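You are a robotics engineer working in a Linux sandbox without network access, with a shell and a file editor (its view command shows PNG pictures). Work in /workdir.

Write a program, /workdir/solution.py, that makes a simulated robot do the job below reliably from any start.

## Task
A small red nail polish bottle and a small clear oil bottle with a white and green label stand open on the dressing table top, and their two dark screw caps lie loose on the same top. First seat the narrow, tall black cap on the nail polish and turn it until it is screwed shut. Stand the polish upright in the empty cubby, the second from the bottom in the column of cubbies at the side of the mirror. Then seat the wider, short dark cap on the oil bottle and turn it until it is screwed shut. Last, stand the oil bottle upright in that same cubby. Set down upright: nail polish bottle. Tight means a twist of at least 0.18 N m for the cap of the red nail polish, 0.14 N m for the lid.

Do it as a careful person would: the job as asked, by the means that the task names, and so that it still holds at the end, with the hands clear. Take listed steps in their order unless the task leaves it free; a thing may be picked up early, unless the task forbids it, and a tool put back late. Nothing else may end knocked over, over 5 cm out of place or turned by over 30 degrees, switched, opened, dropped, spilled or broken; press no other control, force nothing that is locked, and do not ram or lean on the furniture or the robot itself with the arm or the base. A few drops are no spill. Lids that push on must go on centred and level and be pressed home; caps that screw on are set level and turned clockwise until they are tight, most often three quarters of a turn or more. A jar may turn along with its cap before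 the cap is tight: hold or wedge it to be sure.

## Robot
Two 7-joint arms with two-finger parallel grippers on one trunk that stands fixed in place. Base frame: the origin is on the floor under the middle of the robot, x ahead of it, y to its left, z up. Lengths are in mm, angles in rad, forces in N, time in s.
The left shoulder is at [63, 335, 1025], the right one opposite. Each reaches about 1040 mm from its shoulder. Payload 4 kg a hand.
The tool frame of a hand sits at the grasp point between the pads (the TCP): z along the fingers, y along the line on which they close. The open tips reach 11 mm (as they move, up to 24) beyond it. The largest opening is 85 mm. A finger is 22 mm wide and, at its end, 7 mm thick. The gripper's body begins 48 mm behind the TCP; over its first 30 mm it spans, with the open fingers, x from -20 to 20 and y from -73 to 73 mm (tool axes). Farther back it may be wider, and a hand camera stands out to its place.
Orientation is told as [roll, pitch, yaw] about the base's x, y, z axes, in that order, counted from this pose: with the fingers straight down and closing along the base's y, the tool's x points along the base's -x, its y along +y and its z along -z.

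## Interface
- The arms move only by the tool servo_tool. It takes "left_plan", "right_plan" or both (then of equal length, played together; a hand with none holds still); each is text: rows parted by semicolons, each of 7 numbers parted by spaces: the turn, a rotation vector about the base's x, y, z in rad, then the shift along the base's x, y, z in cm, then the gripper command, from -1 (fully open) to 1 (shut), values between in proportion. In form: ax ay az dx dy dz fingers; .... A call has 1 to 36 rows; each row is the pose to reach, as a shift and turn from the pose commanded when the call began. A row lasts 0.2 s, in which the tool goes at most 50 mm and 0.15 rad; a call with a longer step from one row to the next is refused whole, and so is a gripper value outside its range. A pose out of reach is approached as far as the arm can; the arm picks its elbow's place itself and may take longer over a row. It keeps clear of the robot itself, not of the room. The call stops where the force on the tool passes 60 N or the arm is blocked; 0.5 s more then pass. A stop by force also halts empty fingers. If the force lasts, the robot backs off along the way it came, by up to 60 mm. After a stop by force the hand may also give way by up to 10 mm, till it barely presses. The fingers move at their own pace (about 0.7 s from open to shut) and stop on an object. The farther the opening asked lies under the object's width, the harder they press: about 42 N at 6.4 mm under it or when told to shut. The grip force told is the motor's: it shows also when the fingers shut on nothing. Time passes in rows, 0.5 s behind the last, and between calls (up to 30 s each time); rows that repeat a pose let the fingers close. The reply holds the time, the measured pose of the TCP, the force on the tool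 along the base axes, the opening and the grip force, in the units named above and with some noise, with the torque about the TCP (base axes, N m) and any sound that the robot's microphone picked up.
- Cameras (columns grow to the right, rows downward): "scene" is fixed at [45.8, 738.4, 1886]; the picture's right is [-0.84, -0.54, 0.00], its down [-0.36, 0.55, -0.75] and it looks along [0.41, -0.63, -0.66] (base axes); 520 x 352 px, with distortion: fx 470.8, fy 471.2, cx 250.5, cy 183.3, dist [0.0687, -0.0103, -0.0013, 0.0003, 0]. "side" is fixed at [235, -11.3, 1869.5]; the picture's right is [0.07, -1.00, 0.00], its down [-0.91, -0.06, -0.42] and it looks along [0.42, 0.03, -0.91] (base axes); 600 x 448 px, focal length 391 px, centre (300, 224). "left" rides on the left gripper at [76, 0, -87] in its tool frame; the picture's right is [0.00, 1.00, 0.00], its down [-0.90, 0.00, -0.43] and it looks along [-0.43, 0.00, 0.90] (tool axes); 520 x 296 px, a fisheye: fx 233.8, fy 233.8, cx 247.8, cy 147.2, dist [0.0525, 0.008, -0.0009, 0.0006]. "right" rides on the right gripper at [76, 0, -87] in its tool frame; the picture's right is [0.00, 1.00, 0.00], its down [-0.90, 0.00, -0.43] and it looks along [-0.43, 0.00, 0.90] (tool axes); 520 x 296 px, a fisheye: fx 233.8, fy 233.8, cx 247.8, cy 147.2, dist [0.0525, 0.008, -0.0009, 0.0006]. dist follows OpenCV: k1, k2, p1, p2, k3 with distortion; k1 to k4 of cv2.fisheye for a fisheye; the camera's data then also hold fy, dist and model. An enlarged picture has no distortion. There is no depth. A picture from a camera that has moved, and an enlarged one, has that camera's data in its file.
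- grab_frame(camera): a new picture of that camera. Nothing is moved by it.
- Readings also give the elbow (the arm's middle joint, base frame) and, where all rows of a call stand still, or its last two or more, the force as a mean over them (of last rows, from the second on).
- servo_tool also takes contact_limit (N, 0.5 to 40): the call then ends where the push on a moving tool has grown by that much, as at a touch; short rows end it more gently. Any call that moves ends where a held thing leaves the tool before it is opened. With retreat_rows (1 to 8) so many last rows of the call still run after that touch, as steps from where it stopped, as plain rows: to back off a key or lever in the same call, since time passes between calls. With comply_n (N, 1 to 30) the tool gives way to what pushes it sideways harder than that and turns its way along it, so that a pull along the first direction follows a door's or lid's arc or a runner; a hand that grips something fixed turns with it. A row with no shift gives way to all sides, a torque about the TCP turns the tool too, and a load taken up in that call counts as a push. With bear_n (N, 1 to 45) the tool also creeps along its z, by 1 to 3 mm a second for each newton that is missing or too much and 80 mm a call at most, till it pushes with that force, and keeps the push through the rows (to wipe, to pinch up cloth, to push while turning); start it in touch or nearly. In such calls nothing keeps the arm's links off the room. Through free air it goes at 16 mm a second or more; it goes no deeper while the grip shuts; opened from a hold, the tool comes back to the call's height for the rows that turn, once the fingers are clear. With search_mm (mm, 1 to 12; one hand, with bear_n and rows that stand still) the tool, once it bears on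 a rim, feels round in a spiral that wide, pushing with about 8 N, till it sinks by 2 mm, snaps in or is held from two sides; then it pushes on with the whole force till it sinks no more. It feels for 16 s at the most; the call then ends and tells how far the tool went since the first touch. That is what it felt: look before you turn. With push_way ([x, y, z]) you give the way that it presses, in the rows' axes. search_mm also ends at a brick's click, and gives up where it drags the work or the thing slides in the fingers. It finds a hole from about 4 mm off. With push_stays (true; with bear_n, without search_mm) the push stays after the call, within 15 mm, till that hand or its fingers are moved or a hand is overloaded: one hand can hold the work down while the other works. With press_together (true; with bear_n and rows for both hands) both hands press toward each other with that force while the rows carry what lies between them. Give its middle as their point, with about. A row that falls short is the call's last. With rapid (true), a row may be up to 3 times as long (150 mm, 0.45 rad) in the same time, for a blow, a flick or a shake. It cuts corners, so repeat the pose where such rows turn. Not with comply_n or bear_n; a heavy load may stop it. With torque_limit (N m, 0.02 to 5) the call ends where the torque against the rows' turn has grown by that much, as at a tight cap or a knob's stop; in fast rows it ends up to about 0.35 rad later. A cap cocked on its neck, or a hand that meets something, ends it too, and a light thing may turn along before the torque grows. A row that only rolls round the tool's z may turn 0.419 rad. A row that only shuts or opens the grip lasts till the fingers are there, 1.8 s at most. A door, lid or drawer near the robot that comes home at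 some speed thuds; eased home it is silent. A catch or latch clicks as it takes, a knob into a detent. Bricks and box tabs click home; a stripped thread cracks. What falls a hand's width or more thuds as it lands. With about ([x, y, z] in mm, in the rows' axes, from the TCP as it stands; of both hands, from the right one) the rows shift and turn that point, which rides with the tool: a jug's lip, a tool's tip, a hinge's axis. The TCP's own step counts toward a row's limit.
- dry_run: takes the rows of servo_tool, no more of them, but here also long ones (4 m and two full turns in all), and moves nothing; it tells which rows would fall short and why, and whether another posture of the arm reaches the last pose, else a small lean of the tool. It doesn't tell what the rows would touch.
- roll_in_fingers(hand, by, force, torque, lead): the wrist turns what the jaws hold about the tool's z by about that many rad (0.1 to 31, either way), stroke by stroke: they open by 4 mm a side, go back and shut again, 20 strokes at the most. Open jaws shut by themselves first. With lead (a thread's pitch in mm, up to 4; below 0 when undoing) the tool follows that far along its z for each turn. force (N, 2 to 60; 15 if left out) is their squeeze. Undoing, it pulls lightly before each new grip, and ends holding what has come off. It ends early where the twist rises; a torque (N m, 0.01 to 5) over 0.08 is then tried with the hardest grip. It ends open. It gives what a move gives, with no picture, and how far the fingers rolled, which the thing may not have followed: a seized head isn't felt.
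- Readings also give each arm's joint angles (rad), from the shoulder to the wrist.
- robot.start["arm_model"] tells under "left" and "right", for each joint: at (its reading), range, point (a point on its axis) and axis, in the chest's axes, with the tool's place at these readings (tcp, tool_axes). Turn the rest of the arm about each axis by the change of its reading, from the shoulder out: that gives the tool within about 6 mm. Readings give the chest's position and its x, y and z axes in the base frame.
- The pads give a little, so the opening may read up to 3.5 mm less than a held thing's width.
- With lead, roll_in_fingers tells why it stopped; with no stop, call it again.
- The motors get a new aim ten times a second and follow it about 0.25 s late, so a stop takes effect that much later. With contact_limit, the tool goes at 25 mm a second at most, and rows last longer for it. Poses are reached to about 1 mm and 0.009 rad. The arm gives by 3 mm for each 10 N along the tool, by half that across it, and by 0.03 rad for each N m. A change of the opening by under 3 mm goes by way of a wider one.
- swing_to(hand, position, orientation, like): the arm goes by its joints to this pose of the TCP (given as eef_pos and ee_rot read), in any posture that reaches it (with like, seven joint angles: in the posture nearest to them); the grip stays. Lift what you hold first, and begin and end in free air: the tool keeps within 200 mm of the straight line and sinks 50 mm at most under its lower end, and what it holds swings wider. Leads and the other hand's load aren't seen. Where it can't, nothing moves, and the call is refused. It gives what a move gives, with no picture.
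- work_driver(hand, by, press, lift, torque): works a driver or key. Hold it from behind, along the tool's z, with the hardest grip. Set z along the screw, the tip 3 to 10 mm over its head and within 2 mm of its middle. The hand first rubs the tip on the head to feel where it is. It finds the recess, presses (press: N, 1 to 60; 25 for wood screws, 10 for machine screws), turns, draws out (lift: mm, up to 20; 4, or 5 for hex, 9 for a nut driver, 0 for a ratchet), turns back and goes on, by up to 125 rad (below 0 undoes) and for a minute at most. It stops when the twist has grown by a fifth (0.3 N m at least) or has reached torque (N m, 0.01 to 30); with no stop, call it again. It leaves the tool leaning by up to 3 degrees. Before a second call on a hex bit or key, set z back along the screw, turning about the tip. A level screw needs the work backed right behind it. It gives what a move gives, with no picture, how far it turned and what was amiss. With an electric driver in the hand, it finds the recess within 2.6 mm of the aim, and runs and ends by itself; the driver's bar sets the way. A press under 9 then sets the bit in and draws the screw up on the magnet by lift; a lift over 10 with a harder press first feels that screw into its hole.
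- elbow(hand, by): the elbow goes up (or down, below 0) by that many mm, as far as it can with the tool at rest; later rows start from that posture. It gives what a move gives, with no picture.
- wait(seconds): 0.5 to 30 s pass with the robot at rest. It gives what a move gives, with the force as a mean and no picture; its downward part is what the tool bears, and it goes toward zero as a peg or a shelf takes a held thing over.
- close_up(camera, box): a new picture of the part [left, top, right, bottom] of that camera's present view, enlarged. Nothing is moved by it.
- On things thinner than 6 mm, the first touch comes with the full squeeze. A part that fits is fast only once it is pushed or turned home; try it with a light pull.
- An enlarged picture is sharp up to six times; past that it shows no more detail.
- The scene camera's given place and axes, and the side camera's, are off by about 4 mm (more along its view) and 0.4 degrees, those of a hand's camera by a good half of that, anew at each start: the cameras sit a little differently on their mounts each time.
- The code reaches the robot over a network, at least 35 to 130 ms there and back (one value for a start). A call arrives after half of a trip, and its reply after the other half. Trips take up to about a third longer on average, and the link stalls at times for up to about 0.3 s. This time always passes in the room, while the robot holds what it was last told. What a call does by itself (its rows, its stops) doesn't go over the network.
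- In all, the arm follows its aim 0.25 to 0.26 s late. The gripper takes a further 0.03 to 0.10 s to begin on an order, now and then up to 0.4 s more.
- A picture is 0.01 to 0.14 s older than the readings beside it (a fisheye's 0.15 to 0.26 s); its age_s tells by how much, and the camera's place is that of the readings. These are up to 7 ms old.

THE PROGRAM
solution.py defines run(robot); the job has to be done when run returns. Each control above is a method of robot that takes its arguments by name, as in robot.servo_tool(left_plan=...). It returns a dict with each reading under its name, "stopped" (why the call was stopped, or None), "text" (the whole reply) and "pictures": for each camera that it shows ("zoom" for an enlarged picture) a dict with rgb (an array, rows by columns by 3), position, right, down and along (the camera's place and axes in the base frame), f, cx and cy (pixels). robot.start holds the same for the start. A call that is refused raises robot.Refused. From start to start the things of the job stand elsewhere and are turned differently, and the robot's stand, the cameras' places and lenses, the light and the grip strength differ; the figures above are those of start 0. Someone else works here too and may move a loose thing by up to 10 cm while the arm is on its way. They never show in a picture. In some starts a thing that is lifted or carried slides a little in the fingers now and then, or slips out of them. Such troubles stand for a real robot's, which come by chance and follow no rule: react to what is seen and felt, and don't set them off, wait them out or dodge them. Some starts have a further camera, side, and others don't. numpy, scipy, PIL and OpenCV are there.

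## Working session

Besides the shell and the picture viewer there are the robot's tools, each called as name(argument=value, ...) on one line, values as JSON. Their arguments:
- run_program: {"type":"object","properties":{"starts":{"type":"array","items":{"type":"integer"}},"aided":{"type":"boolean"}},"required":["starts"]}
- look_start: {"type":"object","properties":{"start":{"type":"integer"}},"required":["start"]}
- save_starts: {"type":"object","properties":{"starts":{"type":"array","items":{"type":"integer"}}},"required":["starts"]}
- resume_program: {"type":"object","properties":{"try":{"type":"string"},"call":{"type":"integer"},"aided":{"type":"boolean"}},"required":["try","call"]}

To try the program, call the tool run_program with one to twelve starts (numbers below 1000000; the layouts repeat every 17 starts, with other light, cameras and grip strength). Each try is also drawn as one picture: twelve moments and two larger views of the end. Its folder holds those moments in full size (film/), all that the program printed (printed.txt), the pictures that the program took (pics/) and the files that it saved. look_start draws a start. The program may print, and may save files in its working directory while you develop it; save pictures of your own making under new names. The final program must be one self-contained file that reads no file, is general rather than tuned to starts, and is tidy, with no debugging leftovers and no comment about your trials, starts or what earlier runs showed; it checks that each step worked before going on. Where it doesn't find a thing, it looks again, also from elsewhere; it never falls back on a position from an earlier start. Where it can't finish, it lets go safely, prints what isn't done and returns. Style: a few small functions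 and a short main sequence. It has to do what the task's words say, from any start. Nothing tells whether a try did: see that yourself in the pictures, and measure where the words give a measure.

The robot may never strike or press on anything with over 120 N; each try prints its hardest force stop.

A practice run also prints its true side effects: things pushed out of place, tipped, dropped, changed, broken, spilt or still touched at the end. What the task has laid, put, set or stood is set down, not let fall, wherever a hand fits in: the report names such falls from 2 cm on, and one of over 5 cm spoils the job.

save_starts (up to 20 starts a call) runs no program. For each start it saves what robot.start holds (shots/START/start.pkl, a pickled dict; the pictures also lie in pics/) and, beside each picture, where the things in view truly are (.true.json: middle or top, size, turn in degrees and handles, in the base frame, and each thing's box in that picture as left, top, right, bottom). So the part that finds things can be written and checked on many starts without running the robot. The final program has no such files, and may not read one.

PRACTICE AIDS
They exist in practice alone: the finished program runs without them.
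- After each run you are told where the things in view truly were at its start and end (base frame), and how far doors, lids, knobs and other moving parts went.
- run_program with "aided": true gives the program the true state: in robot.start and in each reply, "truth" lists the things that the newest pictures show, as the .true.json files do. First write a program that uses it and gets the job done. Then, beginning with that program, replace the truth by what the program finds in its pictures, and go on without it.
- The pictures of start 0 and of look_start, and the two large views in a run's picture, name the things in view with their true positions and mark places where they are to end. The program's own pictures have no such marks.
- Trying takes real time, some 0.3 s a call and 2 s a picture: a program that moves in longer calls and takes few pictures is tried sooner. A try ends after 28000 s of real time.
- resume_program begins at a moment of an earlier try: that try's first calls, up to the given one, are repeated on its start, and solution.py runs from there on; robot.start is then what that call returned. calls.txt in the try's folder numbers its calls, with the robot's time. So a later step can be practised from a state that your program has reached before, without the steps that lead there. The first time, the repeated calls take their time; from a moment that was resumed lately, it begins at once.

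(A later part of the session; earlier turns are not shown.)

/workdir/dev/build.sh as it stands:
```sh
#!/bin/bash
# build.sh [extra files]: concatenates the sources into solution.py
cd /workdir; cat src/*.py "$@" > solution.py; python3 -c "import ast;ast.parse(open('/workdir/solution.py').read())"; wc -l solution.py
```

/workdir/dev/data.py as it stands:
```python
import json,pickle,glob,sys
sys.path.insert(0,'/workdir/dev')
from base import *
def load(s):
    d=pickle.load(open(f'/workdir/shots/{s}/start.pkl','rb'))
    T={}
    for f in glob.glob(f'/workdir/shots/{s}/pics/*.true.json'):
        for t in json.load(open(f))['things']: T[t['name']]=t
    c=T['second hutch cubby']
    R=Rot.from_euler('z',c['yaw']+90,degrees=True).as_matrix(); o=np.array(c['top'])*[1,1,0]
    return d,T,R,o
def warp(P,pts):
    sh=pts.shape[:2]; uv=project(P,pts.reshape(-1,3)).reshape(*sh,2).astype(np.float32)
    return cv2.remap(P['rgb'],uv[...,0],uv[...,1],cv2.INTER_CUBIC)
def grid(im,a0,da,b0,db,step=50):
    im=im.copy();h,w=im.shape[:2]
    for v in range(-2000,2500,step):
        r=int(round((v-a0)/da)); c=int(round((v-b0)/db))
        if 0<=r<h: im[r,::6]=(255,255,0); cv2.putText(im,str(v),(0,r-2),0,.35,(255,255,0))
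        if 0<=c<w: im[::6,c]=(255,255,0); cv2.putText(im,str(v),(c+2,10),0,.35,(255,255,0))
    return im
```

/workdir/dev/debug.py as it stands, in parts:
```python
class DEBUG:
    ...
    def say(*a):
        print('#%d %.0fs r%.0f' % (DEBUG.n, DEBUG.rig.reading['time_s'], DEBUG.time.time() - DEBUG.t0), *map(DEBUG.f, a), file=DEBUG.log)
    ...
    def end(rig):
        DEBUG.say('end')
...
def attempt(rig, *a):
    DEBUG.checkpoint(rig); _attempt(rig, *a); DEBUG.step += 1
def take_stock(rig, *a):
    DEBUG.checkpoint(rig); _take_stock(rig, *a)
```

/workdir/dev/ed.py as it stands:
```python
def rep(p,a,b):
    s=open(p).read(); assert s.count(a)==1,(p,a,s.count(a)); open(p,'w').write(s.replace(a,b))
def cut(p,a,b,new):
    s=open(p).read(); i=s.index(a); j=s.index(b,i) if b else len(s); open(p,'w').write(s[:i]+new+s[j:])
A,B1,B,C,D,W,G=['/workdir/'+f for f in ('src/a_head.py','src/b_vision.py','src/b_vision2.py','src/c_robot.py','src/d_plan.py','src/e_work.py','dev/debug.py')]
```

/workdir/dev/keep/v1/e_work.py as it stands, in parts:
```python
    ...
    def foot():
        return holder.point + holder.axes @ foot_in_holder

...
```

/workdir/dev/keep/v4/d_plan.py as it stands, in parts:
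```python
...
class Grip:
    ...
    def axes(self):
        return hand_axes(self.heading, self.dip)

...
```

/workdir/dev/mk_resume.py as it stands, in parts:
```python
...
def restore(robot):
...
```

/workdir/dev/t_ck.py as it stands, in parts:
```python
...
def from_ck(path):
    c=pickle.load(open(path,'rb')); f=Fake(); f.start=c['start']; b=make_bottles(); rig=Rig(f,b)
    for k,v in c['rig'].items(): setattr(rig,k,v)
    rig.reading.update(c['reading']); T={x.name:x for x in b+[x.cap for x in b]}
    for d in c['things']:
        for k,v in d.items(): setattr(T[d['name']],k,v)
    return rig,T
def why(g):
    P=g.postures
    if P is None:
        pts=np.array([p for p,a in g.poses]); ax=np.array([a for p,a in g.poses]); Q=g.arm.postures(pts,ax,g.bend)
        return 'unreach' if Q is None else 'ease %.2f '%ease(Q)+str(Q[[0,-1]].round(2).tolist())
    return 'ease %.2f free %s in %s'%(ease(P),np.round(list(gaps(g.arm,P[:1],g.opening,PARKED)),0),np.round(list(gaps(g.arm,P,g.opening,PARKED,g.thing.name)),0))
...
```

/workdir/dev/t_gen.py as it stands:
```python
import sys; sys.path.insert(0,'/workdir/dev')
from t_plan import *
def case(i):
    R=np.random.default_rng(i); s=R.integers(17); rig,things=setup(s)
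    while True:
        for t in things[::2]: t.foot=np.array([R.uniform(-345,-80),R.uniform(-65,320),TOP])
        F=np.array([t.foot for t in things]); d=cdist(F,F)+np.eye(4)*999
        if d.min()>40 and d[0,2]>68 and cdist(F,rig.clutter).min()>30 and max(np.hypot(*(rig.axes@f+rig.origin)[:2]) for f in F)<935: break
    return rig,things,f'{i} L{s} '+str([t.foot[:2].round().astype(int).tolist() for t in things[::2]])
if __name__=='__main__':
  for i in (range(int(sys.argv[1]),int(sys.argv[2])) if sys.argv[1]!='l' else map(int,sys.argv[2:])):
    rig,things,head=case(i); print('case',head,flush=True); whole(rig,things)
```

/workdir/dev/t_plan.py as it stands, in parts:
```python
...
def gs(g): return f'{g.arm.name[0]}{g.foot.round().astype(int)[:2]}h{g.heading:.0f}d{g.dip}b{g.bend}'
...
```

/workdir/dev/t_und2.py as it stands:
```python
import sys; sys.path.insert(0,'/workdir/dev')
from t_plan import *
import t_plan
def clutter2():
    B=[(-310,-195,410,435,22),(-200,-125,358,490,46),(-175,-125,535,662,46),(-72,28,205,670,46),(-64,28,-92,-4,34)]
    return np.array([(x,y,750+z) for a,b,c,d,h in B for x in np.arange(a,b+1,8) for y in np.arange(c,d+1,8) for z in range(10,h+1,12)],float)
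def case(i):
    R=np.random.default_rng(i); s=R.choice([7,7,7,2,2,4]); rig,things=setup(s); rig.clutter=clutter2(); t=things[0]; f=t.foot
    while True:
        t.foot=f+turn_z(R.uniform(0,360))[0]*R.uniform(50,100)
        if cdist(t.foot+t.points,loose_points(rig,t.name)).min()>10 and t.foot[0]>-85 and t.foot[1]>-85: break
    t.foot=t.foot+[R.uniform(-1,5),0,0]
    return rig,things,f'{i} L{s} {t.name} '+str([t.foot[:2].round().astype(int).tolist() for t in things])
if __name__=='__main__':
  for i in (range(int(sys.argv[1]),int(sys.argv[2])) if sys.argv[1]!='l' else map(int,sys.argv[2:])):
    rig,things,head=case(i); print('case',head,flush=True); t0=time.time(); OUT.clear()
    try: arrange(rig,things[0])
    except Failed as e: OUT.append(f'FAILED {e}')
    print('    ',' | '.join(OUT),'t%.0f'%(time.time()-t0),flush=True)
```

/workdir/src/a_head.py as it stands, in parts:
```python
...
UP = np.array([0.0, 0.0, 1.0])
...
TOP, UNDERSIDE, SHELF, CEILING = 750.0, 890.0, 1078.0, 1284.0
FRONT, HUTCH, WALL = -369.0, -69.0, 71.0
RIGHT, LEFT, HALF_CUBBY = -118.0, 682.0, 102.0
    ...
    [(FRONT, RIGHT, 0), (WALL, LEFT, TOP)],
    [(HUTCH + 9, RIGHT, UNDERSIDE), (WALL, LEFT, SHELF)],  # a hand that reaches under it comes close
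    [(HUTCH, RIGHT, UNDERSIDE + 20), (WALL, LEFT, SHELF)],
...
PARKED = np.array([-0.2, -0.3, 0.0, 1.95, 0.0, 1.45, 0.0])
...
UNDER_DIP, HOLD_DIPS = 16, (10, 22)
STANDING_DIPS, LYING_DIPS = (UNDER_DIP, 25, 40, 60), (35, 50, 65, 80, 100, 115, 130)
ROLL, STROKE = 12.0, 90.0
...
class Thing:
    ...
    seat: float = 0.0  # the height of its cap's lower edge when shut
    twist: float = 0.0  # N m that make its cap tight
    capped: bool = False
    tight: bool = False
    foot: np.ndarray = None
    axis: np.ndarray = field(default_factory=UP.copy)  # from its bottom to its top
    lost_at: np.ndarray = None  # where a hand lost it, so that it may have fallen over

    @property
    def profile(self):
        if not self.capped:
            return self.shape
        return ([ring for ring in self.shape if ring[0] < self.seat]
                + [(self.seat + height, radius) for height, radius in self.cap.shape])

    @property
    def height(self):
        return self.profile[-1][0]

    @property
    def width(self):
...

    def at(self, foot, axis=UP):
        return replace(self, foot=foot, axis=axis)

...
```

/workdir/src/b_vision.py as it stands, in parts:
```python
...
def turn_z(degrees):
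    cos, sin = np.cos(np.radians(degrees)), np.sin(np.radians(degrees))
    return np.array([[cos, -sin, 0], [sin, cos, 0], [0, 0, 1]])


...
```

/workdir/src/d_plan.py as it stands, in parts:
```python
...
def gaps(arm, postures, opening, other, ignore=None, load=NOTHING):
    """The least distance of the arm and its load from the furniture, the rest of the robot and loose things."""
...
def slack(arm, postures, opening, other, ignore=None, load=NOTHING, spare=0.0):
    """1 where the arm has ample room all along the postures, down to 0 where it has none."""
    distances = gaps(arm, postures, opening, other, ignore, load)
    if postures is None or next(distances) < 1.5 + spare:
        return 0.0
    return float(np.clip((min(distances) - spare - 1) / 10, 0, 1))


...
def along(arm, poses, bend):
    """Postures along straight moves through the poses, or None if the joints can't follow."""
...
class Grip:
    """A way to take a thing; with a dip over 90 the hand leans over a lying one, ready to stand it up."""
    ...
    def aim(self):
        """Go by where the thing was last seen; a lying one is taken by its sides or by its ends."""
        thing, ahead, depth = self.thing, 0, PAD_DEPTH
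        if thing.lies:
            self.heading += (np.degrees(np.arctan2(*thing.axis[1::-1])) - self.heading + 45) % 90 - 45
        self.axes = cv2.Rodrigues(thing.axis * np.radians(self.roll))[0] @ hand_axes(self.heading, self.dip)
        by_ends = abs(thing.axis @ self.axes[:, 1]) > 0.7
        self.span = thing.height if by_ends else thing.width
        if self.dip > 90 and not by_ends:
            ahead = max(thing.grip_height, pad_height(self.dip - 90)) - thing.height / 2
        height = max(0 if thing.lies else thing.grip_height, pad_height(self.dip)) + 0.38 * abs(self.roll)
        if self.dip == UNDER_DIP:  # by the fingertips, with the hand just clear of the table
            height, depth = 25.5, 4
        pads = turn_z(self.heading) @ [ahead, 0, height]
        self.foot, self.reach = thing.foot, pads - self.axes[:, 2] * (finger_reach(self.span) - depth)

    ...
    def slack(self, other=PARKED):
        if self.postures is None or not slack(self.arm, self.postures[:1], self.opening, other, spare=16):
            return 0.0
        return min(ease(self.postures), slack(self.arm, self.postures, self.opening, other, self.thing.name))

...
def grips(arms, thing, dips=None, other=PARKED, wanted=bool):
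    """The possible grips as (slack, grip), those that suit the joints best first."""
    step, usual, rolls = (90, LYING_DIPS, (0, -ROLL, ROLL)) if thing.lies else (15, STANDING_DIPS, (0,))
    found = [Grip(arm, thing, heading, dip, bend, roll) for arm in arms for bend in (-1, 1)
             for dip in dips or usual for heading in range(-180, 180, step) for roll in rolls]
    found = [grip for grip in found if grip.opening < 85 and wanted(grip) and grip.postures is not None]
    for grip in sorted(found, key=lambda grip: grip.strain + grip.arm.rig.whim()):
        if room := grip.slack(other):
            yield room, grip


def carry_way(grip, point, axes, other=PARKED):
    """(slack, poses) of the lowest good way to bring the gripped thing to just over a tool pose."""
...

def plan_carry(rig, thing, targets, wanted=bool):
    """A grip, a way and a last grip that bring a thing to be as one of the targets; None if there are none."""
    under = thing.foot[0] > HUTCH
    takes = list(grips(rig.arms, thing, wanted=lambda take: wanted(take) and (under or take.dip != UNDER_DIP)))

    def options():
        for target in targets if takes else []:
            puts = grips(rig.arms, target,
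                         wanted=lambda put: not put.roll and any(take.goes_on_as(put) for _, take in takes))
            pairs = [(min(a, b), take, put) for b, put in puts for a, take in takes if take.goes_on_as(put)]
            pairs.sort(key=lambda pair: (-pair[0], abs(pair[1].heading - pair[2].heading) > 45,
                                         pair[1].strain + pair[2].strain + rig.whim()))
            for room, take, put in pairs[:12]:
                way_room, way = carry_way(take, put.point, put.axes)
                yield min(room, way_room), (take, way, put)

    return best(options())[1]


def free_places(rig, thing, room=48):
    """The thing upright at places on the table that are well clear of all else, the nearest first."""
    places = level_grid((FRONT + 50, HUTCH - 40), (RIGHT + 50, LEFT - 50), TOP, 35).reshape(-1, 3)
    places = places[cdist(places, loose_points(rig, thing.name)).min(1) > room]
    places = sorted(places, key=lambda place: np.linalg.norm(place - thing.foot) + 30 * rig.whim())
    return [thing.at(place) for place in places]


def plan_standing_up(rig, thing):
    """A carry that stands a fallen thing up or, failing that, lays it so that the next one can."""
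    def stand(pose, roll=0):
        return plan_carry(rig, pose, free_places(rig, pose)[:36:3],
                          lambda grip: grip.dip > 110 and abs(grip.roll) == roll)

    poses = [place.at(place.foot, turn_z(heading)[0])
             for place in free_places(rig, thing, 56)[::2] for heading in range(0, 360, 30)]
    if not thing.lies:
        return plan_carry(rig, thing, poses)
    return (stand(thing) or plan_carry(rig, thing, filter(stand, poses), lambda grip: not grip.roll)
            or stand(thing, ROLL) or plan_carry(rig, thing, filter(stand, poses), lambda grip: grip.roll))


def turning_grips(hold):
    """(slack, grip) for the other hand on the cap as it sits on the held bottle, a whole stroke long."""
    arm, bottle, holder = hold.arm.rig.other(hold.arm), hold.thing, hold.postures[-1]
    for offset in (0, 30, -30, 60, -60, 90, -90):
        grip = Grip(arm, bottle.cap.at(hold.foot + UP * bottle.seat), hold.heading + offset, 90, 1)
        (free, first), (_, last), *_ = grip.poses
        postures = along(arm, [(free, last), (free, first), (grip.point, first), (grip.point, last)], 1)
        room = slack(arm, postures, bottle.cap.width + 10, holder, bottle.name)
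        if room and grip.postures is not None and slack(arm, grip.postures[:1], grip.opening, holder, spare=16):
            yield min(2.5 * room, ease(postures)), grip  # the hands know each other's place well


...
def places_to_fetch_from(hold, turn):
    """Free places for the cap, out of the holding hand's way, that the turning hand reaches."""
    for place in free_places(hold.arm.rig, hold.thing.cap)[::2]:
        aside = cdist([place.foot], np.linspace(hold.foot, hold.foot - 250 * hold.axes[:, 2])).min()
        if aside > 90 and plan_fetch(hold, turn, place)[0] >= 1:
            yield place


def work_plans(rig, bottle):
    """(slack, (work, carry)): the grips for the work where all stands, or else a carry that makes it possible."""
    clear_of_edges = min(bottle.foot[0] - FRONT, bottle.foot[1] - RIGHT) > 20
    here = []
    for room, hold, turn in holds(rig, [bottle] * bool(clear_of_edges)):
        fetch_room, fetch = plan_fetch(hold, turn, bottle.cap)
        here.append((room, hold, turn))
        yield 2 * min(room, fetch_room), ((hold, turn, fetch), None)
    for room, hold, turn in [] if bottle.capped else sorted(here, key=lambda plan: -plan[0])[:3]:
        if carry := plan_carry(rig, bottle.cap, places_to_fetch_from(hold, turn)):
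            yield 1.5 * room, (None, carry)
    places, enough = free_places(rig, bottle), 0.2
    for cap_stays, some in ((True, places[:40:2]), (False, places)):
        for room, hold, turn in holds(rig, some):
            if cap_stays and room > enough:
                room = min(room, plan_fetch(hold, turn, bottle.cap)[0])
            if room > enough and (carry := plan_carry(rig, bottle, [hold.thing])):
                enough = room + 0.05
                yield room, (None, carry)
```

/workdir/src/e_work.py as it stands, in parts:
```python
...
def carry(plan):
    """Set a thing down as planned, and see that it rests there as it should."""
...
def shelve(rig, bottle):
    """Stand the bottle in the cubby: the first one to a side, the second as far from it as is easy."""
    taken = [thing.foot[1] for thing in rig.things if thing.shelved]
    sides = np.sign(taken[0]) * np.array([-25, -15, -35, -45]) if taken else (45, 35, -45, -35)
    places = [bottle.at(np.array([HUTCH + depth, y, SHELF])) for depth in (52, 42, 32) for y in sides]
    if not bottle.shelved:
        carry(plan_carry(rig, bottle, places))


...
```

```bash
cd /workdir && cat > /tmp/w2.py <<'EOF'
import sys; sys.path.insert(0,'/workdir/dev')
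from t_und2 import *
rig,things,head=case(int(sys.argv[1])); print(head); t=things[0]
_pc=plan_carry
def plan_carry(rig,thing,targets,wanted=bool):
    t0=time.time(); r=_pc(rig,thing,targets,wanted); print('pc',thing.name,targets[0].foot if isinstance(targets,list) else '',bool(r),'%.1f'%(time.time()-t0),'%.0f'%(time.time()-T0),flush=True); return r
import t_plan; t_plan.plan_carry=plan_carry
T0=time.time()
for room,(w,c) in work_plans(rig,t):
    print('plan',room,gs(c[0]),gs(c[2]),flush=True)
    if room>=1: break
EOF
OMP_NUM_THREADS=1 timeout 400 python3 /tmp/w2.py 4
```

```text
4 L2 nail polish [[-74, 23], [-299, 241], [-146, 162], [-289, 1]]
pc nail polish [-179.   37.  750.] False 1.2 4
pc nail polish [-179.  -68.  750.] False 1.4 9
pc nail polish [-214.    2.  750.] False 1.5 13
pc nail polish [-214.    2.  750.] False 1.4 15
pc nail polish [-214.    2.  750.] False 1.6 17
pc nail polish [-214.    2.  750.] False 1.6 19
pc nail polish [-214.    2.  750.] False 1.5 21
pc nail polish [-214.    2.  750.] False 1.4 23
pc nail polish [-214.    2.  750.] False 1.4 25
pc nail polish [-214.    2.  750.] False 1.4 27
pc nail polish [-214.  -33.  750.] False 1.6 31
pc nail polish [-214.  -33.  750.] False 1.5 33
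pc nail polish [-214.  -33.  750.] False 1.5 35
pc nail polish [-214.  -33.  750.] False 1.4 37
pc nail polish [-214.  -33.  750.] False 1.3 39
pc nail polish [-214.  -33.  750.] False 1.4 41
pc nail polish [-214.  -33.  750.] False 1.4 42
pc nail polish [-214.  -33.  750.] False 1.4 44
pc nail polish [-214.  -33.  750.] False 1.4 47
pc nail polish [-214.  -68.  750.] False 1.3 50
pc nail polish [-214.  -68.  750.] False 1.3 51
pc nail polish [-214.  -68.  750.] False 1.3 53
pc nail polish [-214.  -68.  750.] False 1.3 55
pc nail polish [-214.  -68.  750.] False 1.3 56
pc nail polish [-214.  -68.  750.] False 1.4 59
pc nail polish [-214.  -68.  750.] False 1.4 61
pc nail polish [-214.  142.  750.] False 1.5 63
pc nail polish [-214.  142.  750.] False 1.6 65
pc nail polish [-214.  142.  750.] False 1.4 67
pc nail polish [-214.  142.  750.] False 1.3 68
pc nail polish [-214.  142.  750.] False 1.3 70
pc nail polish [-214.  142.  750.] False 1.3 72
pc nail polish [-214.  142.  750.] False 1.3 74
pc nail polish [-214.  142.  750.] False 1.3 75
pc nail polish [-249.  -68.  750.] False 1.2 77
pc nail polish [-249.  -68.  750.] False 1.2 79
pc nail polish [-249.  -68.  750.] False 1.2 81
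pc nail polish [-249.  -68.  750.] False 1.2 82
pc nail polish [-249.  -68.  750.] False 1.2 84
pc nail polish [-249.  -68.  750.] False 1.2 86
pc nail polish [-249.  -68.  750.] False 1.2 88
pc nail polish [-249.  142.  750.] False 1.3 90
pc nail polish [-249.  142.  750.] False 1.3 91
pc nail polish [-249.  142.  750.] False 1.5 93
pc nail polish [-249.  142.  750.] False 1.5 95
pc nail polish [-249.  142.  750.] False 1.5 97
pc nail polish [-249.  142.  750.] False 1.5 98
pc nail polish [-249.  142.  750.] False 1.5 100
pc nail polish [-249.  142.  750.] False 1.5 102
pc nail polish [-249.  142.  750.] False 1.5 104
pc nail polish [-284.  107.  750.] False 1.4 106
pc nail polish [-284.  107.  750.] False 1.4 108
pc nail polish [-284.  107.  750.] False 1.4 109
pc nail polish [-284.  107.  750.] False 1.4 111
pc nail polish [-284.  107.  750.] False 1.5 114
pc nail polish [-284.  107.  750.] False 1.5 116
pc nail polish [-284.  107.  750.] False 1.4 118
pc nail polish [-284.  107.  750.] False 1.4 120
pc nail polish [-284.  107.  750.] False 1.4 122
pc nail polish [-284.  107.  750.] False 1.4 123
pc nail polish [-249.  177.  750.] False 1.5 125
pc nail polish [-249.  177.  750.] False 1.5 127
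pc nail polish [-249.  177.  750.] False 1.5 129
pc nail polish [-249.  177.  750.] False 1.5 130
pc nail polish [-249.  177.  750.] False 1.5 132
pc nail polish [-249.  177.  750.] False 1.4 135
pc nail polish [-249.  177.  750.] False 1.4 137
pc nail polish [-249.  177.  750.] False 1.4 140
pc nail polish [-249.  177.  750.] False 1.4 142
pc nail polish [-249.  212.  750.] False 1.4 145
pc nail polish [-249.  212.  750.] False 1.3 147
pc nail polish [-249.  212.  750.] False 1.3 149
pc nail polish [-249.  212.  750.] False 1.3 153
pc nail polish [-284.  177.  750.] False 1.5 154
pc nail polish [-284.  177.  750.] False 1.4 156
pc nail polish [-284.  177.  750.] False 1.5 158
pc nail polish [-284.  177.  750.] False 1.4 160
pc nail polish [-284.  177.  750.] False 1.4 161
pc nail polish [-284.  177.  750.] False 1.4 163
pc nail polish [-284.  177.  750.] False 1.4 165
pc nail polish [-284.  177.  750.] False 1.4 167
pc nail polish [-284.  177.  750.] False 1.4 169
pc nail polish [-284.  177.  750.] False 1.4 170
pc nail polish [-319.  142.  750.] False 1.4 173
pc nail polish [-319.  142.  750.] False 1.5 174
pc nail polish [-319.  142.  750.] False 1.4 176
pc nail polish [-319.  142.  750.] False 1.4 177
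pc nail polish [-319.  142.  750.] False 1.5 179
pc nail polish [-319.  142.  750.] False 1.0 180
pc nail polish [-319.  142.  750.] False 0.9 181
pc nail polish [-319.  142.  750.] False 0.9 182
pc nail polish [-319.  142.  750.] False 0.9 184
pc nail polish [-319.  142.  750.] False 1.0 185
pc nail polish [-319.  142.  750.] False 1.0 186
pc nail polish [-319.  142.  750.] False 0.9 187
pc nail polish [-319.  142.  750.] False 0.9 188
pc nail polish [-319.  142.  750.] False 0.9 189
pc nail polish [-179.   37.  750.] False 0.9 192
pc nail polish [-179.    2.  750.] False 0.9 194
pc nail polish [-179.   72.  750.] False 0.9 197
pc nail polish [-179.   72.  750.] False 0.9 198
pc nail polish [-179.  -68.  750.] False 0.8 200
pc nail polish [-179.  -68.  750.] False 0.9 201
pc nail polish [-179.  -68.  750.] False 0.9 202
pc nail polish [-179.  -68.  750.] False 1.3 203
pc nail polish [-179.  -68.  750.] False 1.3 205
pc nail polish [-214.   37.  750.] False 1.4 208
pc nail polish [-214.   37.  750.] False 1.4 209
pc nail polish [-214.   37.  750.] False 1.4 211
pc nail polish [-214.   37.  750.] False 1.4 212
pc nail polish [-214.   37.  750.] False 1.4 214
pc nail polish [-214.   37.  750.] False 1.4 215
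pc nail polish [-214.   37.  750.] False 1.4 217
pc nail polish [-214.   37.  750.] False 1.5 218
pc nail polish [-214.   37.  750.] False 1.5 220
pc nail polish [-214.   37.  750.] False 1.5 222
pc nail polish [-214.   37.  750.] False 1.5 223
pc nail polish [-214.   37.  750.] False 1.5 225
pc nail polish [-214.   37.  750.] False 1.5 227
pc nail polish [-214.   37.  750.] False 1.4 229
pc nail polish [-214.   37.  750.] False 1.3 230
pc nail polish [-214.   37.  750.] False 1.3 232
pc nail polish [-214.   37.  750.] False 1.3 233
pc nail polish [-214.   37.  750.] False 1.3 235
pc nail polish [-214.   37.  750.] False 1.3 236
pc nail polish [-214.   37.  750.] False 1.3 238
pc nail polish [-214.   37.  750.] False 1.3 239
pc nail polish [-214.    2.  750.] False 1.3 241
pc nail polish [-214.    2.  750.] False 1.4 243
pc nail polish [-214.    2.  750.] False 1.4 244
pc nail polish [-214.    2.  750.] False 1.3 246
pc nail polish [-214.    2.  750.] False 1.3 247
pc nail polish [-214.    2.  750.] False 1.3 248
pc nail polish [-214.    2.  750.] False 1.3 250
pc nail polish [-214.    2.  750.] False 1.3 251
pc nail polish [-214.    2.  750.] False 1.3 253
pc nail polish [-214.    2.  750.] False 1.4 254
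pc nail polish [-214.    2.  750.] False 1.4 256
pc nail polish [-214.    2.  750.] False 1.4 258
pc nail polish [-214.    2.  750.] False 1.4 259
pc nail polish [-214.    2.  750.] False 1.3 261
pc nail polish [-214.    2.  750.] False 1.3 262
pc nail polish [-214.    2.  750.] False 1.3 264
pc nail polish [-214.    2.  750.] False 1.3 265
pc nail polish [-214.    2.  750.] False 1.3 267
pc nail polish [-214.   72.  750.] False 1.3 268
pc nail polish [-214.   72.  750.] False 1.2 270
pc nail polish [-214.   72.  750.] False 1.3 271
pc nail polish [-214.   72.  750.] False 1.3 273
pc nail polish [-214.   72.  750.] False 1.4 275
pc nail polish [-214.   72.  750.] False 1.5 276
pc nail polish [-214.   72.  750.] False 1.6 278
pc nail polish [-214.   72.  750.] False 1.6 280
pc nail polish [-214.   72.  750.] False 1.5 282
pc nail polish [-214.   72.  750.] False 1.5 283
pc nail polish [-214.   72.  750.] False 1.6 285
pc nail polish [-214.   72.  750.] False 1.6 287
pc nail polish [-214.   72.  750.] False 1.5 289
pc nail polish [-214.   72.  750.] False 1.5 290
pc nail polish [-214.   72.  750.] False 1.4 292
pc nail polish [-214.   72.  750.] False 1.5 294
pc nail polish [-214.  -33.  750.] False 1.4 296
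pc nail polish [-214.  -33.  750.] False 1.4 297
pc nail polish [-214.  -33.  750.] False 1.4 299
pc nail polish [-214.  -33.  750.] False 1.4 300
pc nail polish [-214.  -33.  750.] False 1.2 302
pc nail polish [-214.  -33.  750.] False 1.3 303
pc nail polish [-214.  -33.  750.] False 1.3 305
pc nail polish [-214.  -33.  750.] False 1.3 306
pc nail polish [-214.  -33.  750.] False 1.4 308
pc nail polish [-214.  -33.  750.] False 1.3 309
pc nail polish [-214.  -33.  750.] False 1.2 311
pc nail polish [-214.  -33.  750.] False 1.2 312
pc nail polish [-214.  -33.  750.] False 1.2 313
pc nail polish [-214.  -33.  750.] False 1.1 315
pc nail polish [-214.  -33.  750.] False 1.2 316
pc nail polish [-214.  -33.  750.] False 1.2 317
pc nail polish [-214.  -33.  750.] False 1.2 319
pc nail polish [-214.  -33.  750.] False 1.2 320
pc nail polish [-214.  -33.  750.] False 1.2 321
pc nail polish [-214.  -33.  750.] False 1.3 323
pc nail polish [-214.  -33.  750.] False 1.3 325
pc nail polish [-214.  107.  750.] False 1.3 326
pc nail polish [-214.  107.  750.] False 1.4 328
pc nail polish [-214.  107.  750.] False 1.4 329
pc nail polish [-214.  107.  750.] False 1.3 331
pc nail polish [-214.  107.  750.] False 1.3 332
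pc nail polish [-214.  107.  750.] False 1.3 334
pc nail polish [-214.  107.  750.] False 1.3 335
pc nail polish [-214.  107.  750.] False 1.3 336
pc nail polish [-214.  107.  750.] False 1.3 338
pc nail polish [-214.  107.  750.] False 1.3 339
pc nail polish [-214.  107.  750.] False 1.3 341
pc nail polish [-214.  107.  750.] False 1.3 342
pc nail polish [-214.  107.  750.] False 1.2 344
pc nail polish [-214.  107.  750.] False 1.3 345
pc nail polish [-214.  107.  750.] False 1.4 347
pc nail polish [-214.  107.  750.] False 1.4 348
pc nail polish [-214.  107.  750.] False 1.4 350
pc nail polish [-214.  107.  750.] False 1.4 351
pc nail polish [-214.  107.  750.] False 1.5 353
pc nail polish [-214.  107.  750.] False 1.5 355
pc nail polish [-214.  -68.  750.] False 1.3 356
pc nail polish [-214.  -68.  750.] False 1.3 358
pc nail polish [-214.  -68.  750.] False 1.3 359
pc nail polish [-214.  -68.  750.] False 1.3 361
pc nail polish [-214.  -68.  750.] False 1.3 362
pc nail polish [-214.  -68.  750.] False 1.3 363
pc nail polish [-214.  -68.  750.] False 1.3 365
pc nail polish [-214.  -68.  750.] False 1.3 366
pc nail polish [-214.  -68.  750.] False 1.3 368
pc nail polish [-214.  -68.  750.] False 1.4 369
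pc nail polish [-214.  -68.  750.] False 1.1 371
pc nail polish [-214.  -68.  750.] False 1.4 372
pc nail polish [-214.  -68.  750.] False 1.4 374
pc nail polish [-214.  -68.  750.] False 1.2 375
pc nail polish [-214.  -68.  750.] False 1.3 377
pc nail polish [-214.  -68.  750.] False 1.3 378
pc nail polish [-214.  -68.  750.] False 1.3 380
pc nail polish [-214.  -68.  750.] False 1.2 381
pc nail polish [-249.   72.  750.] False 1.3 383
pc nail polish [-249.   72.  750.] False 1.3 384
pc nail polish [-249.   72.  750.] False 1.3 386
pc nail polish [-249.   72.  750.] False 1.3 387
pc nail polish [-249.   72.  750.] False 1.3 389
pc nail polish [-249.   72.  750.] False 1.3 390
pc nail polish [-249.   72.  750.] False 1.3 392
pc nail polish [-249.   72.  750.] False 1.3 393
pc nail polish [-249.   72.  750.] False 1.3 394
pc nail polish [-249.   72.  750.] False 1.3 396
pc nail polish [-249.   72.  750.] False 1.3 397
pc nail polish [-249.   72.  750.] False 1.3 399
```

```bash
cd /workdir && grep -n "under = " src/d_plan.py && cat > /tmp/w3.py <<'EOF'
import sys; sys.path.insert(0,'/workdir/dev')
from t_und2 import *
rig,things,head=case(int(sys.argv[1])); t=things[0]
for room,g in list(grips(rig.arms,t))[:14]:
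    rise = g.axes[:, 2] / g.axes[2, 2] if g.dip == UNDER_DIP else UP
    P=along(g.arm,[(g.point+rise*5,g.axes),(g.point+rise*30,g.axes)],g.bend)
    load=(t.points+g.foot-g.point)@g.axes
    print(gs(g),'%.1f'%room,None if P is None else np.round(list(gaps(g.arm,P,g.span,PARKED,t.name,load))))
EOF
OMP_NUM_THREADS=1 timeout 100 python3 /tmp/w3.py 4
```

```text
285:    under = thing.foot[0] > HUTCH
l[-74  23]h0d16b-1 0.3 [  5. 220.   9.]
l[-74  23]h-15d16b-1 0.9 [  5. 234.  27.]
l[-74  23]h-15d25b-1 0.3 [  5. 231.   4.]
l[-74  23]h-30d25b-1 0.2 [  5. 237.   9.]
l[-74  23]h-15d40b-1 0.1 [  5. 226.   3.]
r[-74  23]h0d16b-1 0.3 [  5. 143.   9.]
l[-74  23]h-30d40b1 0.7 [  0. 234.   7.]
l[-74  23]h-30d40b-1 0.7 [  0. 234.   7.]
r[-74  23]h-15d40b1 0.1 [  5. 202.   3.]
r[-74  23]h0d16b1 0.3 [  5. 143.   9.]
r[-74  23]h-15d40b-1 0.1 [  5. 202.   3.]
l[-74  23]h-30d25b1 0.2 [  5. 237.   9.]
l[-74  23]h-15d40b1 0.1 [  5. 226.   3.]
r[-74  23]h-15d25b1 0.3 [  5. 191.   4.]
```

```bash
cd /workdir && cat > /tmp/e.py <<'EOF'
import sys; sys.path.insert(0,'/workdir/dev')
from ed import *
rep(D,'''    under = thing.foot[0] > HUTCH
    takes = list(grips(rig.arms, thing, wanted=lambda take: wanted(take) and (under or take.dip != UNDER_DIP)))
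''','''    if thing.foot[0] < HUTCH - 16:
        takes = list(grips(rig.arms, thing, wanted=lambda take: wanted(take) and take.dip != UNDER_DIP))
    else:  # not every grip by the hutch can bring the thing out
        takes = [(room, take) for room, take in grips(rig.arms, thing, wanted=wanted)
                 if carry_way(take, take.point - take.axes[:, 2] * [110, 110, 0], take.axes)[0]]
''')
EOF
python3 /tmp/e.py && cat > dev/x_resume.py <<'EOF'


def run(robot):
    rig, done = restore(robot); polish, oil = rig.bottles; DEBUG.step = done
    steps = [(screw_shut, polish), (shelve, polish), (screw_shut, oil), (shelve, oil), (check_shelved, polish)]
    rig.failures = max(rig.failures, 1)
    try:
        take_stock(rig)
        for step in steps[done:]:
            attempt(rig, *step); DEBUG.say('done', step[0].__name__)
    except Failed as why:
        print('Not done', why)
    DEBUG.end(rig)
EOF
dev/build.sh dev/debug.py dev/ck_inc.py dev/x_resume.py; export OMP_NUM_THREADS=1; (setsid nohup sh -c 'for i in 4 5 6 7 8 9 10 11 12 13 14 15 16 17 18 19 32 33 34 35 36 37 38 39; do timeout 200 python3 dev/t_und2.py l $i || echo "     TIMEOUT"; done' > /tmp/a.txt 2>&1 &)
```

```text
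1389 solution.py
```

resume_program(try="030_start1027", call=35)

```text
start 1027: the program ran to its end; ended at 1161 s after 318 calls; force stops 0; side effects: none; picture: runs/032_start1027/film.png
truly, at the start (base frame, mm): nail polish bottle middle [738.0, -76.0, 769.0], turned 168.0 degrees; second hutch cubby top [734.0, -212.0, 1078.0], turned -135.0 degrees; oil dropper bottle middle [604.0, 116.0, 790.0], turned -20.0 degrees; hair spray can middle [707.0, -269.0, 1377.0], turned -135.0 degrees; lid middle [707.0, -269.0, 1444.0], turned -135.0 degrees
truly, at the end (base frame, mm): nail polish bottle middle [810.0, -145.0, 769.0], turned 165.0 degrees; second hutch cubby top [734.0, -212.0, 1078.0], turned -135.0 degrees; oil dropper bottle middle [604.0, 116.0, 790.0], turned -20.0 degrees
truly, parts that move: white roller drum turns from 0 (shut) to 360 (open) degrees: -1.6 at the start, -1.6 to -1.6 on the way, -1.6 at the end; upper dressing table drawer slides from 0 (shut) to 265 (open) mm: 0 at the start, 0 to 0 on the way, 0 at the end; wide dressing table drawer slides from 0 (shut) to 265 (open) mm: 0 at the start, 0 to 0 on the way, 0 at the end; hair pin case lid turns from 0 (shut) to 115 (open) degrees: -0 at the start, -0 to -0 on the way, -0 at the end; water spray pump slides from 0 (shut) to 5 (open) mm: -0 at the start, -0 to -0 on the way, -0 at the end
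Trying again: no way was found to bring the things to where they are needed.
Trying again: no way was found to bring the things to where they are needed.
Trying again: no way was found to bring the things to where they are needed.
Trying again: no way was found to bring the things to where they are needed.
Trying again: no way was found to bring the things to where they are needed.
Trying again: no way was found to bring the things to where they are needed.
Trying again: no way was found to bring the things to where they are needed.
Trying again: no way was found to bring the things to where they are needed.
Not done it failed again and again
```

```bash
cd /workdir && grep -n "nail polish\|FAILED" runs/032_start1027/log.txt | cut -c1-150 | head -30; cat /tmp/a.txt | paste - - | sed 's/nail polish //; s/, \[-299.*\]\]//' | cut -c1-150; ls runs/032_start1027/ck*
```

```text
1:#13 126s r79 likely nail polish [-286.0, 1.0, 750.0] 0.298
2:#15 130s r84 look0 right nail polish 0.254 [-287.3, 4.2, 750.0] moved [-1.3, 3.2]  REC
3:#15 130s r84 likely nail polish [-55.0, 526.0, 750.0] 0.261
4:#17 133s r89 look1 right nail polish 0.331 [-59.7, 516.6, 750.0] moved [-4.7, -9.4] axis [-0.81, -0.59, 0.0]  REC
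5:#17 133s r89 likely nail polish [-292.0, 244.0, 750.0] 0.247
6:#19 136s r94 look2 right nail polish 0.253 [-292.6, 247.3, 750.0] moved [-0.6, 3.3]  REC
13:#25 152s r118 likely nail polish [-51.0, 529.0, 750.0] 0.297
14:#27 155s r122 look6 right nail polish 0.313 [-47.4, 525.5, 750.0] moved [3.6, -3.5] axis [0.91, 0.41, 0.0]  REC
15:#27 155s r122 likely nail polish [-48.0, 217.0, 750.0] 0.283
16:#29 158s r127 look7 right nail polish 0.372 [-57.9, 227.2, 750.0] moved [-9.9, 10.2] axis [1.0, -0.05, 0.0]  REC
17:#29 158s r127 likely nail polish [-12.0, 235.0, 750.0] 0.269
18:#31 162s r132 look8 right nail polish 0.364 [-12.2, 235.1, 750.0] moved [-0.2, 0.1] axis [0.36, 0.93, 0.0]  REC
19:#37 176s r178 likely nail polish [-286.0, 1.0, 750.0] 0.298
20:#39 207s r195 look9 left nail polish 0.180 [-289.6, 7.9, 750.0] moved [-3.6, 6.9] axis [0.67, 0.74, 0.0]  REC
21:#39 207s r195 likely nail polish [-55.0, 529.0, 750.0] 0.263
22:#41 211s r200 look10 left nail polish 0.246 [-66.5, 520.6, 750.0] moved [-11.5, -8.4] axis [-0.71, -0.71, 0.0]  REC
23:#41 211s r200 likely nail polish [-154.0, 550.0, 750.0] 0.232
24:#43 214s r204 look11 left nail polish 0.143 [-150.1, 545.7, 750.0] moved [3.9, -4.3] axis [-0.91, -0.41, 0.0]  REC
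25:#43 214s r215 likely nail polish [12.0, 103.0, 750.0] 0.527
26:#45 228s r224 look12 left nail polish 0.853 [11.1, 101.3, 750.0] moved [-0.9, -1.7]  REC
27:#45 228s r304 FAILED no way was found to bring the things to where they are needed ['screw_shut', 'arrange', 'carry']
28:#54 270s r334 likely nail polish [-286.0, 4.0, 750.0] 0.257
29:#56 274s r340 look13 right nail polish 0.236 [-283.9, 4.1, 750.0] moved [2.1, 0.1]  REC
30:#56 274s r340 likely nail polish [-292.0, 247.0, 750.0] 0.204
31:#58 278s r345 look14 right nail polish 0.216 [-292.9, 252.8, 750.0] moved [-0.9, 5.8]  REC
32:#58 278s r345 likely nail polish [-304.0, 130.0, 750.0] 0.194
33:#60 281s r350 look15 right nail polish 0.173 [-323.0, 139.2, 750.0] moved [-19.0, 9.2] axis [0.36, -0.93, 0.0]  REC
40:#66 295s r373 likely nail polish [-48.0, 526.0, 750.0] 0.222
41:#68 298s r377 look19 right nail polish 0.158 [-55.9, 518.5, 750.0] moved [-7.9, -7.5] axis [-0.54, -0.84, 0.0]  REC
42:#68 298s r377 likely nail polish [-63.0, 499.0, 750.0] 0.153
bash: line 239: setsid: command not found	
runs/032_start1027/ck000.pkl
runs/032_start1027/ck045.pkl
runs/032_start1027/ck086.pkl
runs/032_start1027/ck126.pkl
runs/032_start1027/ck168.pkl
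runs/032_start1027/ck209.pkl
runs/032_start1027/ck233.pkl
runs/032_start1027/ck278.pkl
```

```bash
cd /workdir && grep  "nail polish 0.[5-9]" runs/032_start1027/log.txt | cut -c1-150 | head -30; cat > /tmp/err2.py <<'EOF'
import sys,glob,pickle; sys.path.insert(0,'/workdir/dev')
import numpy as np
from data import load
_,T,R,o=load(7)
for f in sorted(glob.glob('/workdir/runs/032_start1027/ck*.pkl')):
    c=pickle.load(open(f,'rb'))['rig']
    g=lambda p:((c['axes']@p+c['origin']-o)@R-p)[:2].round(1).tolist()
    print(f[-9:],g(np.array([-69,100,0])), 'true polish in this frame',((np.array([810,-145,0])-c['origin'])@c['axes']).round(1))
EOF
python3 /tmp/err2.py
```

```text
#45 228s r224 look12 left nail polish 0.853 [11.1, 101.3, 750.0] moved [-0.9, -1.7]  REC
#86 367s r480 look25 left nail polish 0.855 [10.0, 105.4, 750.0] moved [1.0, 2.4]  REC
#126 521s r770 look38 left nail polish 0.861 [13.3, 105.1, 750.0] moved [1.3, 2.1]  REC
#168 662s r1030 look51 left nail polish 0.841 [6.2, 100.6, 750.0] moved [-2.8, 0.6]  REC
#209 801s r1282 look64 left nail polish 0.853 [13.0, 102.8, 750.0] moved [1.0, -0.2]  REC
#233 874s r1417 look71 right nail polish 0.878 [9.9, 103.9, 750.0] moved [-2.1, 0.9]  REC
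#278 1028s r1677 look84 left nail polish 0.837 [13.0, 100.6, 750.0] moved [1.0, 0.6]  REC
#318 1161s r1913 look97 left nail polish 0.807 [9.9, 100.2, 750.0] moved [0.9, 0.2]  REC
ck000.pkl [-0.9, -1.0] true polish in this frame [  7.3 102.1   0. ]
ck045.pkl [-0.9, -1.3] true polish in this frame [  7.3 102.3   0. ]
ck086.pkl [0.3, -2.8] true polish in this frame [  6.1 103.7   0. ]
ck126.pkl [-2.3, -2.1] true polish in this frame [  8.7 103.4   0. ]
ck168.pkl [-0.6, 0.9] true polish in this frame [ 6.9 99.9  0. ]
ck209.pkl [-2.5, -0.8] true polish in this frame [  8.9 102.    0. ]
ck233.pkl [-1.3, -2.5] true polish in this frame [  7.7 103.2   0. ]
ck278.pkl [-2.8, -0.6] true polish in this frame [  9.1 101.8   0. ]
```

```bash
cd /workdir && export OMP_NUM_THREADS=1; (nohup sh -c 'for i in 4 5 6 7 8 9 10 11 12 13 14 15 16 17 18 19 32 33 34 35 36 37 38 39; do timeout 150 python3 dev/t_und2.py l $i || echo "     TIMEOUT"; done' > /tmp/a.txt 2>&1 &) ; cat > /tmp/w4.py <<'EOF'
import sys; sys.path.insert(0,'/workdir/dev')
from t_ck import *
rig,T=from_ck('/workdir/runs/032_start1027/ck209.pkl'); t=T['nail polish']; print(t.foot,T['oil bottle'].foot)
for x in (6.2,0,-6):
  t.foot[0]=x
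  for arm in rig.arms:
    for bend in (-1,1):
      for h in (-15,0,15):
        g=Grip(arm,t,h,16,bend)
        if g.postures is not None and (x>6 or g.slack()): print(gs(g),why(g),'%.1f'%g.slack(), '%.1f'%carry_way(g, g.point - g.axes[:, 2] * [110, 110, 0], g.axes)[0])
EOF
timeout 100 python3 /tmp/w4.py
```

```text
[ 13.  102.8 750. ] [-322.6  148.2  750. ]
l[  6 103]h-15d16b-1 ease 1.00 free [ 19. 241.  56.] in [  0. 237.  -6.] 0.0 0.0
l[  6 103]h0d16b-1 ease 1.00 free [ 22. 234.  57.] in [  2. 229.  -3.] 0.0 0.0
l[  6 103]h15d16b-1 ease 1.00 free [ 19. 211.  93.] in [  0. 211.  38.] 0.0 1.0
l[  6 103]h-15d16b1 ease 1.00 free [ 19. 241.  56.] in [  0. 237.  -6.] 0.0 0.0
l[  6 103]h0d16b1 ease 0.36 free [ 22. 234.  57.] in [  2. 229.  -3.] 0.0 0.0
r[  6 103]h0d16b-1 ease 1.00 free [ 22. 175.  57.] in [  2. 175.  -3.] 0.0 0.0
r[  6 103]h15d16b-1 ease 1.00 free [ 19. 179.  93.] in [  0. 179.  38.] 0.0 1.0
r[  6 103]h0d16b1 ease 1.00 free [ 22. 175.  57.] in [  2. 175.  -3.] 0.0 0.0
r[  6 103]h15d16b1 ease 1.00 free [ 19. 179.  93.] in [  0. 179.  38.] 0.0 1.0
l[  0 103]h15d16b-1 ease 1.00 free [ 20. 211.  90.] in [  2. 211.  41.] 1.0 1.0
r[  0 103]h15d16b-1 ease 1.00 free [ 20. 177.  90.] in [  2. 177.  41.] 1.0 1.0
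r[  0 103]h15d16b1 ease 1.00 free [ 20. 177.  90.] in [  2. 177.  41.] 1.0 1.0
l[ -6 103]h15d16b-1 ease 1.00 free [ 23. 211.  88.] in [  2. 211.  42.] 1.0 1.0
r[ -6 103]h15d16b-1 ease 1.00 free [ 23. 175.  88.] in [  2. 175.  42.] 1.0 1.0
r[ -6 103]h15d16b1 ease 1.00 free [ 23. 175.  88.] in [  2. 175.  42.] 1.0 1.0
```

```bash
cd /workdir && pkill -f t_und2; pkill -f t_und2; cat /tmp/a.txt | paste - - | sed 's/nail polish //; s/, \[-299.*\]\]//' | cut -c1-150; cat > /tmp/e.py <<'EOF'
import sys; sys.path.insert(0,'/workdir/dev')
from ed import *
rep(A,'(HUTCH + 9, RIGHT, UNDERSIDE)','(HUTCH + 12, RIGHT, UNDERSIDE)')
rep(A,'''    def at(self, foot, axis=UP):''','''    @property
    def under_hutch(self):
        return self.foot[0] > HUTCH - 16 and not self.shelved

    def at(self, foot, axis=UP):''')
rep(D,'height, depth = 25.5, 4','height, depth = 25.2, 3')
rep(D,'''    step, usual, rolls = (90, LYING_DIPS, (0, -ROLL, ROLL)) if thing.lies else (15, STANDING_DIPS, (0,))
''','''    step = 90 if thing.lies else 5 if thing.under_hutch else 15
    usual, rolls = (LYING_DIPS, (0, -ROLL, ROLL)) if thing.lies else (STANDING_DIPS, (0,))
''')
cut(D,'def plan_carry(','    def options():','''def pickups(rig, thing, wanted=bool):
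    """The grips by which a thing can be taken away, as (slack, grip)."""
    if not thing.under_hutch:
        return list(grips(rig.arms, thing, wanted=lambda take: wanted(take) and take.dip != UNDER_DIP))
    return [(room, take) for room, take in grips(rig.arms, thing, wanted=wanted)
            if carry_way(take, take.point - take.axes[:, 2] * [110, 110, 0], take.axes)[0]]


def plan_carry(rig, takes, targets):
    """One of the pickups, a way and a last grip that bring its thing to be as one of the targets, or None."""
''')
cut(D,'def plan_standing_up(','def turning_grips','''def plan_standing_up(rig, thing):
    """A carry that stands a fallen thing up or, failing that, lays it so that the next one can."""
    def stand(pose, roll=0):
        takes = pickups(rig, pose, lambda grip: grip.dip > 110 and abs(grip.roll) == roll)
        return plan_carry(rig, takes, free_places(rig, pose)[:36:3])

    def lay(roll):
        return plan_carry(rig, pickups(rig, thing, lambda grip: abs(grip.roll) == roll), filter(stand, poses))

    poses = [place.at(place.foot, turn_z(heading)[0])
             for place in free_places(rig, thing, 56)[::2] for heading in range(0, 360, 30)]
    if not thing.lies:
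        return plan_carry(rig, pickups(rig, thing), poses)
    return stand(thing) or lay(0) or stand(thing, ROLL) or lay(ROLL)


''')
rep(D,'plan_carry(rig, bottle.cap, places_to_fetch_from(hold, turn))','plan_carry(rig, pickups(rig, bottle.cap), places_to_fetch_from(hold, turn))')
rep(D,'''    places, enough = free_places(rig, bottle), 0.2
''','''    takes, enough = pickups(rig, bottle), 0.2
    places = free_places(rig, bottle) if takes else []
''')
rep(D,'plan_carry(rig, bottle, [hold.thing])','plan_carry(rig, takes, [hold.thing])')
rep(W,'carry(plan_carry(rig, bottle, places))','carry(plan_carry(rig, pickups(rig, bottle), places))')
EOF
python3 /tmp/e.py; cat > /tmp/w4.py <<'EOF'
import sys; sys.path.insert(0,'/workdir/dev')
from t_ck import *
for f in sorted(glob.glob('/workdir/runs/032_start1027/ck*.pkl'))[1:]:
    rig,T=from_ck(f); t=T['nail polish']; t0=time.time()
    print(t.foot.round(1),[(gs(g)[-9:],round(r,1)) for r,g in pickups(rig,t)][:6],'%.0f'%(time.time()-t0),flush=True)
EOF
OMP_NUM_THREADS=1 timeout 200 python3 /tmp/w4.py
```

```text
case 4 L2 [[-74, 23]	     nail r[-74  23]h-15d16b-1>r[-249  -68]h15d16b-1 lift30 s0.9 t25
case 5 L2 [[-56, 55]	
[ 11.1 101.3 750. ] [(']h5d16b-1', 1.0), (']h5d16b-1', 1.0), ('1]h5d16b1', 1.0)] 0
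[ 10.  105.4 750. ] [(']h5d16b-1', 1.0), ('5]h5d16b1', 1.0), (']h5d16b-1', 1.0)] 0
[ 13.3 105.1 750. ] [] 0
[  6.2 100.6 750. ] [('h15d16b-1', 1.0), (']h5d16b-1', 1.0), (']h10d16b1', 1.0), ('h15d16b-1', 1.0), (']h15d16b1', 1.0), ('h10d16b-1', 1.0)] 1
[ 13.  102.8 750. ] [] 0
[  9.9 103.9 750. ] [(']h5d16b-1', 1.0), ('4]h5d16b1', 1.0), (']h5d16b-1', 1.0)] 0
[ 13.  100.6 750. ] [] 0
```

```bash
cd /workdir && dev/build.sh dev/debug.py dev/ck_inc.py dev/x_resume.py; sed -i 's/plan_carry(rig, thing, /plan_carry(rig, pickups(rig, thing), /' dev/t_lie.py dev/t_gen.py 2>/dev/null; export OMP_NUM_THREADS=1; (nohup sh -c 'for i in 5 6 7 8 9 10 11 12 13 14 15 16 17 18 19 32 33 34 35 36 37 38 39; do timeout 150 python3 dev/t_und2.py l $i || echo "     TIMEOUT"; done' > /tmp/a.txt 2>&1 &)
```

```text
1399 solution.py
```

resume_program(try="030_start1027", call=35)

```text
start 1027: the program ran to its end; ended at 758 s after 328 calls; force stops 0; side effects: none; picture: runs/033_start1027/film.png
truly, at the start (base frame, mm): nail polish bottle middle [738.0, -76.0, 769.0], turned 168.0 degrees; second hutch cubby top [734.0, -212.0, 1078.0], turned -135.0 degrees; oil dropper bottle middle [604.0, 116.0, 790.0], turned -20.0 degrees; hair spray can middle [707.0, -269.0, 1377.0], turned -135.0 degrees; lid middle [707.0, -269.0, 1444.0], turned -135.0 degrees
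truly, at the end (base frame, mm): nail polish bottle middle [747.0, -166.0, 1097.0], turned -154.0 degrees; second hutch cubby top [734.0, -212.0, 1078.0], turned -135.0 degrees; oil dropper bottle middle [698.0, -199.0, 1118.0], turned -61.0 degrees; cap of the red nail polish middle [747.0, -166.0, 1123.0], turned 48.0 degrees; lid middle [698.0, -199.0, 1153.0], turned 26.0 degrees; lotion cap middle [754.0, -134.0, 1024.0], turned -95.0 degrees; shampoo cap middle [824.0, -94.0, 1048.0], turned -75.0 degrees; body lotion bottle middle [754.0, -134.0, 965.0], turned -95.0 degrees; hand cream tube middle [709.0, -214.0, 977.0], turned -115.0 degrees; conditioner cap middle [861.0, -130.0, 1048.0], turned -75.0 degrees; shampoo bottle middle [824.0, -94.0, 975.0], turned -75.0 degrees; water spray pump middle [880.0, -43.0, 1045.0], slid to -0.0 (shut 0.0, open 5.0); perfume cap middle [817.0, -47.0, 928.0], turned -135.0 degrees; miniature perfume bottle middle [817.0, -47.0, 916.0], turned -135.0 degrees; tube cap middle [709.0, -214.0, 913.0], turned -115.0 degrees; conditioner bottle middle [861.0, -130.0, 975.0], turned -75.0 degrees
truly, parts that move: upper dressing table drawer slides from 0 (shut) to 265 (open) mm: 0 at the start, 0 to 0 on the way, 0 at the end; white roller drum turns from 0 (shut) to 360 (open) degrees: -1.6 at the start, -1.6 to -1.6 on the way, -1.6 at the end; wide dressing table drawer slides from 0 (shut) to 265 (open) mm: 0 at the start, 0 to 0 on the way, 0 at the end; hair pin case lid turns from 0 (shut) to 115 (open) degrees: -0 at the start, -0 to -0 on the way, -0 at the end; bare refill drum turns from 0 (shut) to 360 (open) degrees: 0 at the start, 0 to 0 on the way, 0 at the end; lower dressing table drawer slides from 0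 (shut) to 265 (open) mm: 0 at the start, 0 to 0 on the way, 0 at the end; water spray pump slides from 0 (shut) to 5 (open) mm: -0 at the start, -0 to -0 on the way, -0 at the end
```

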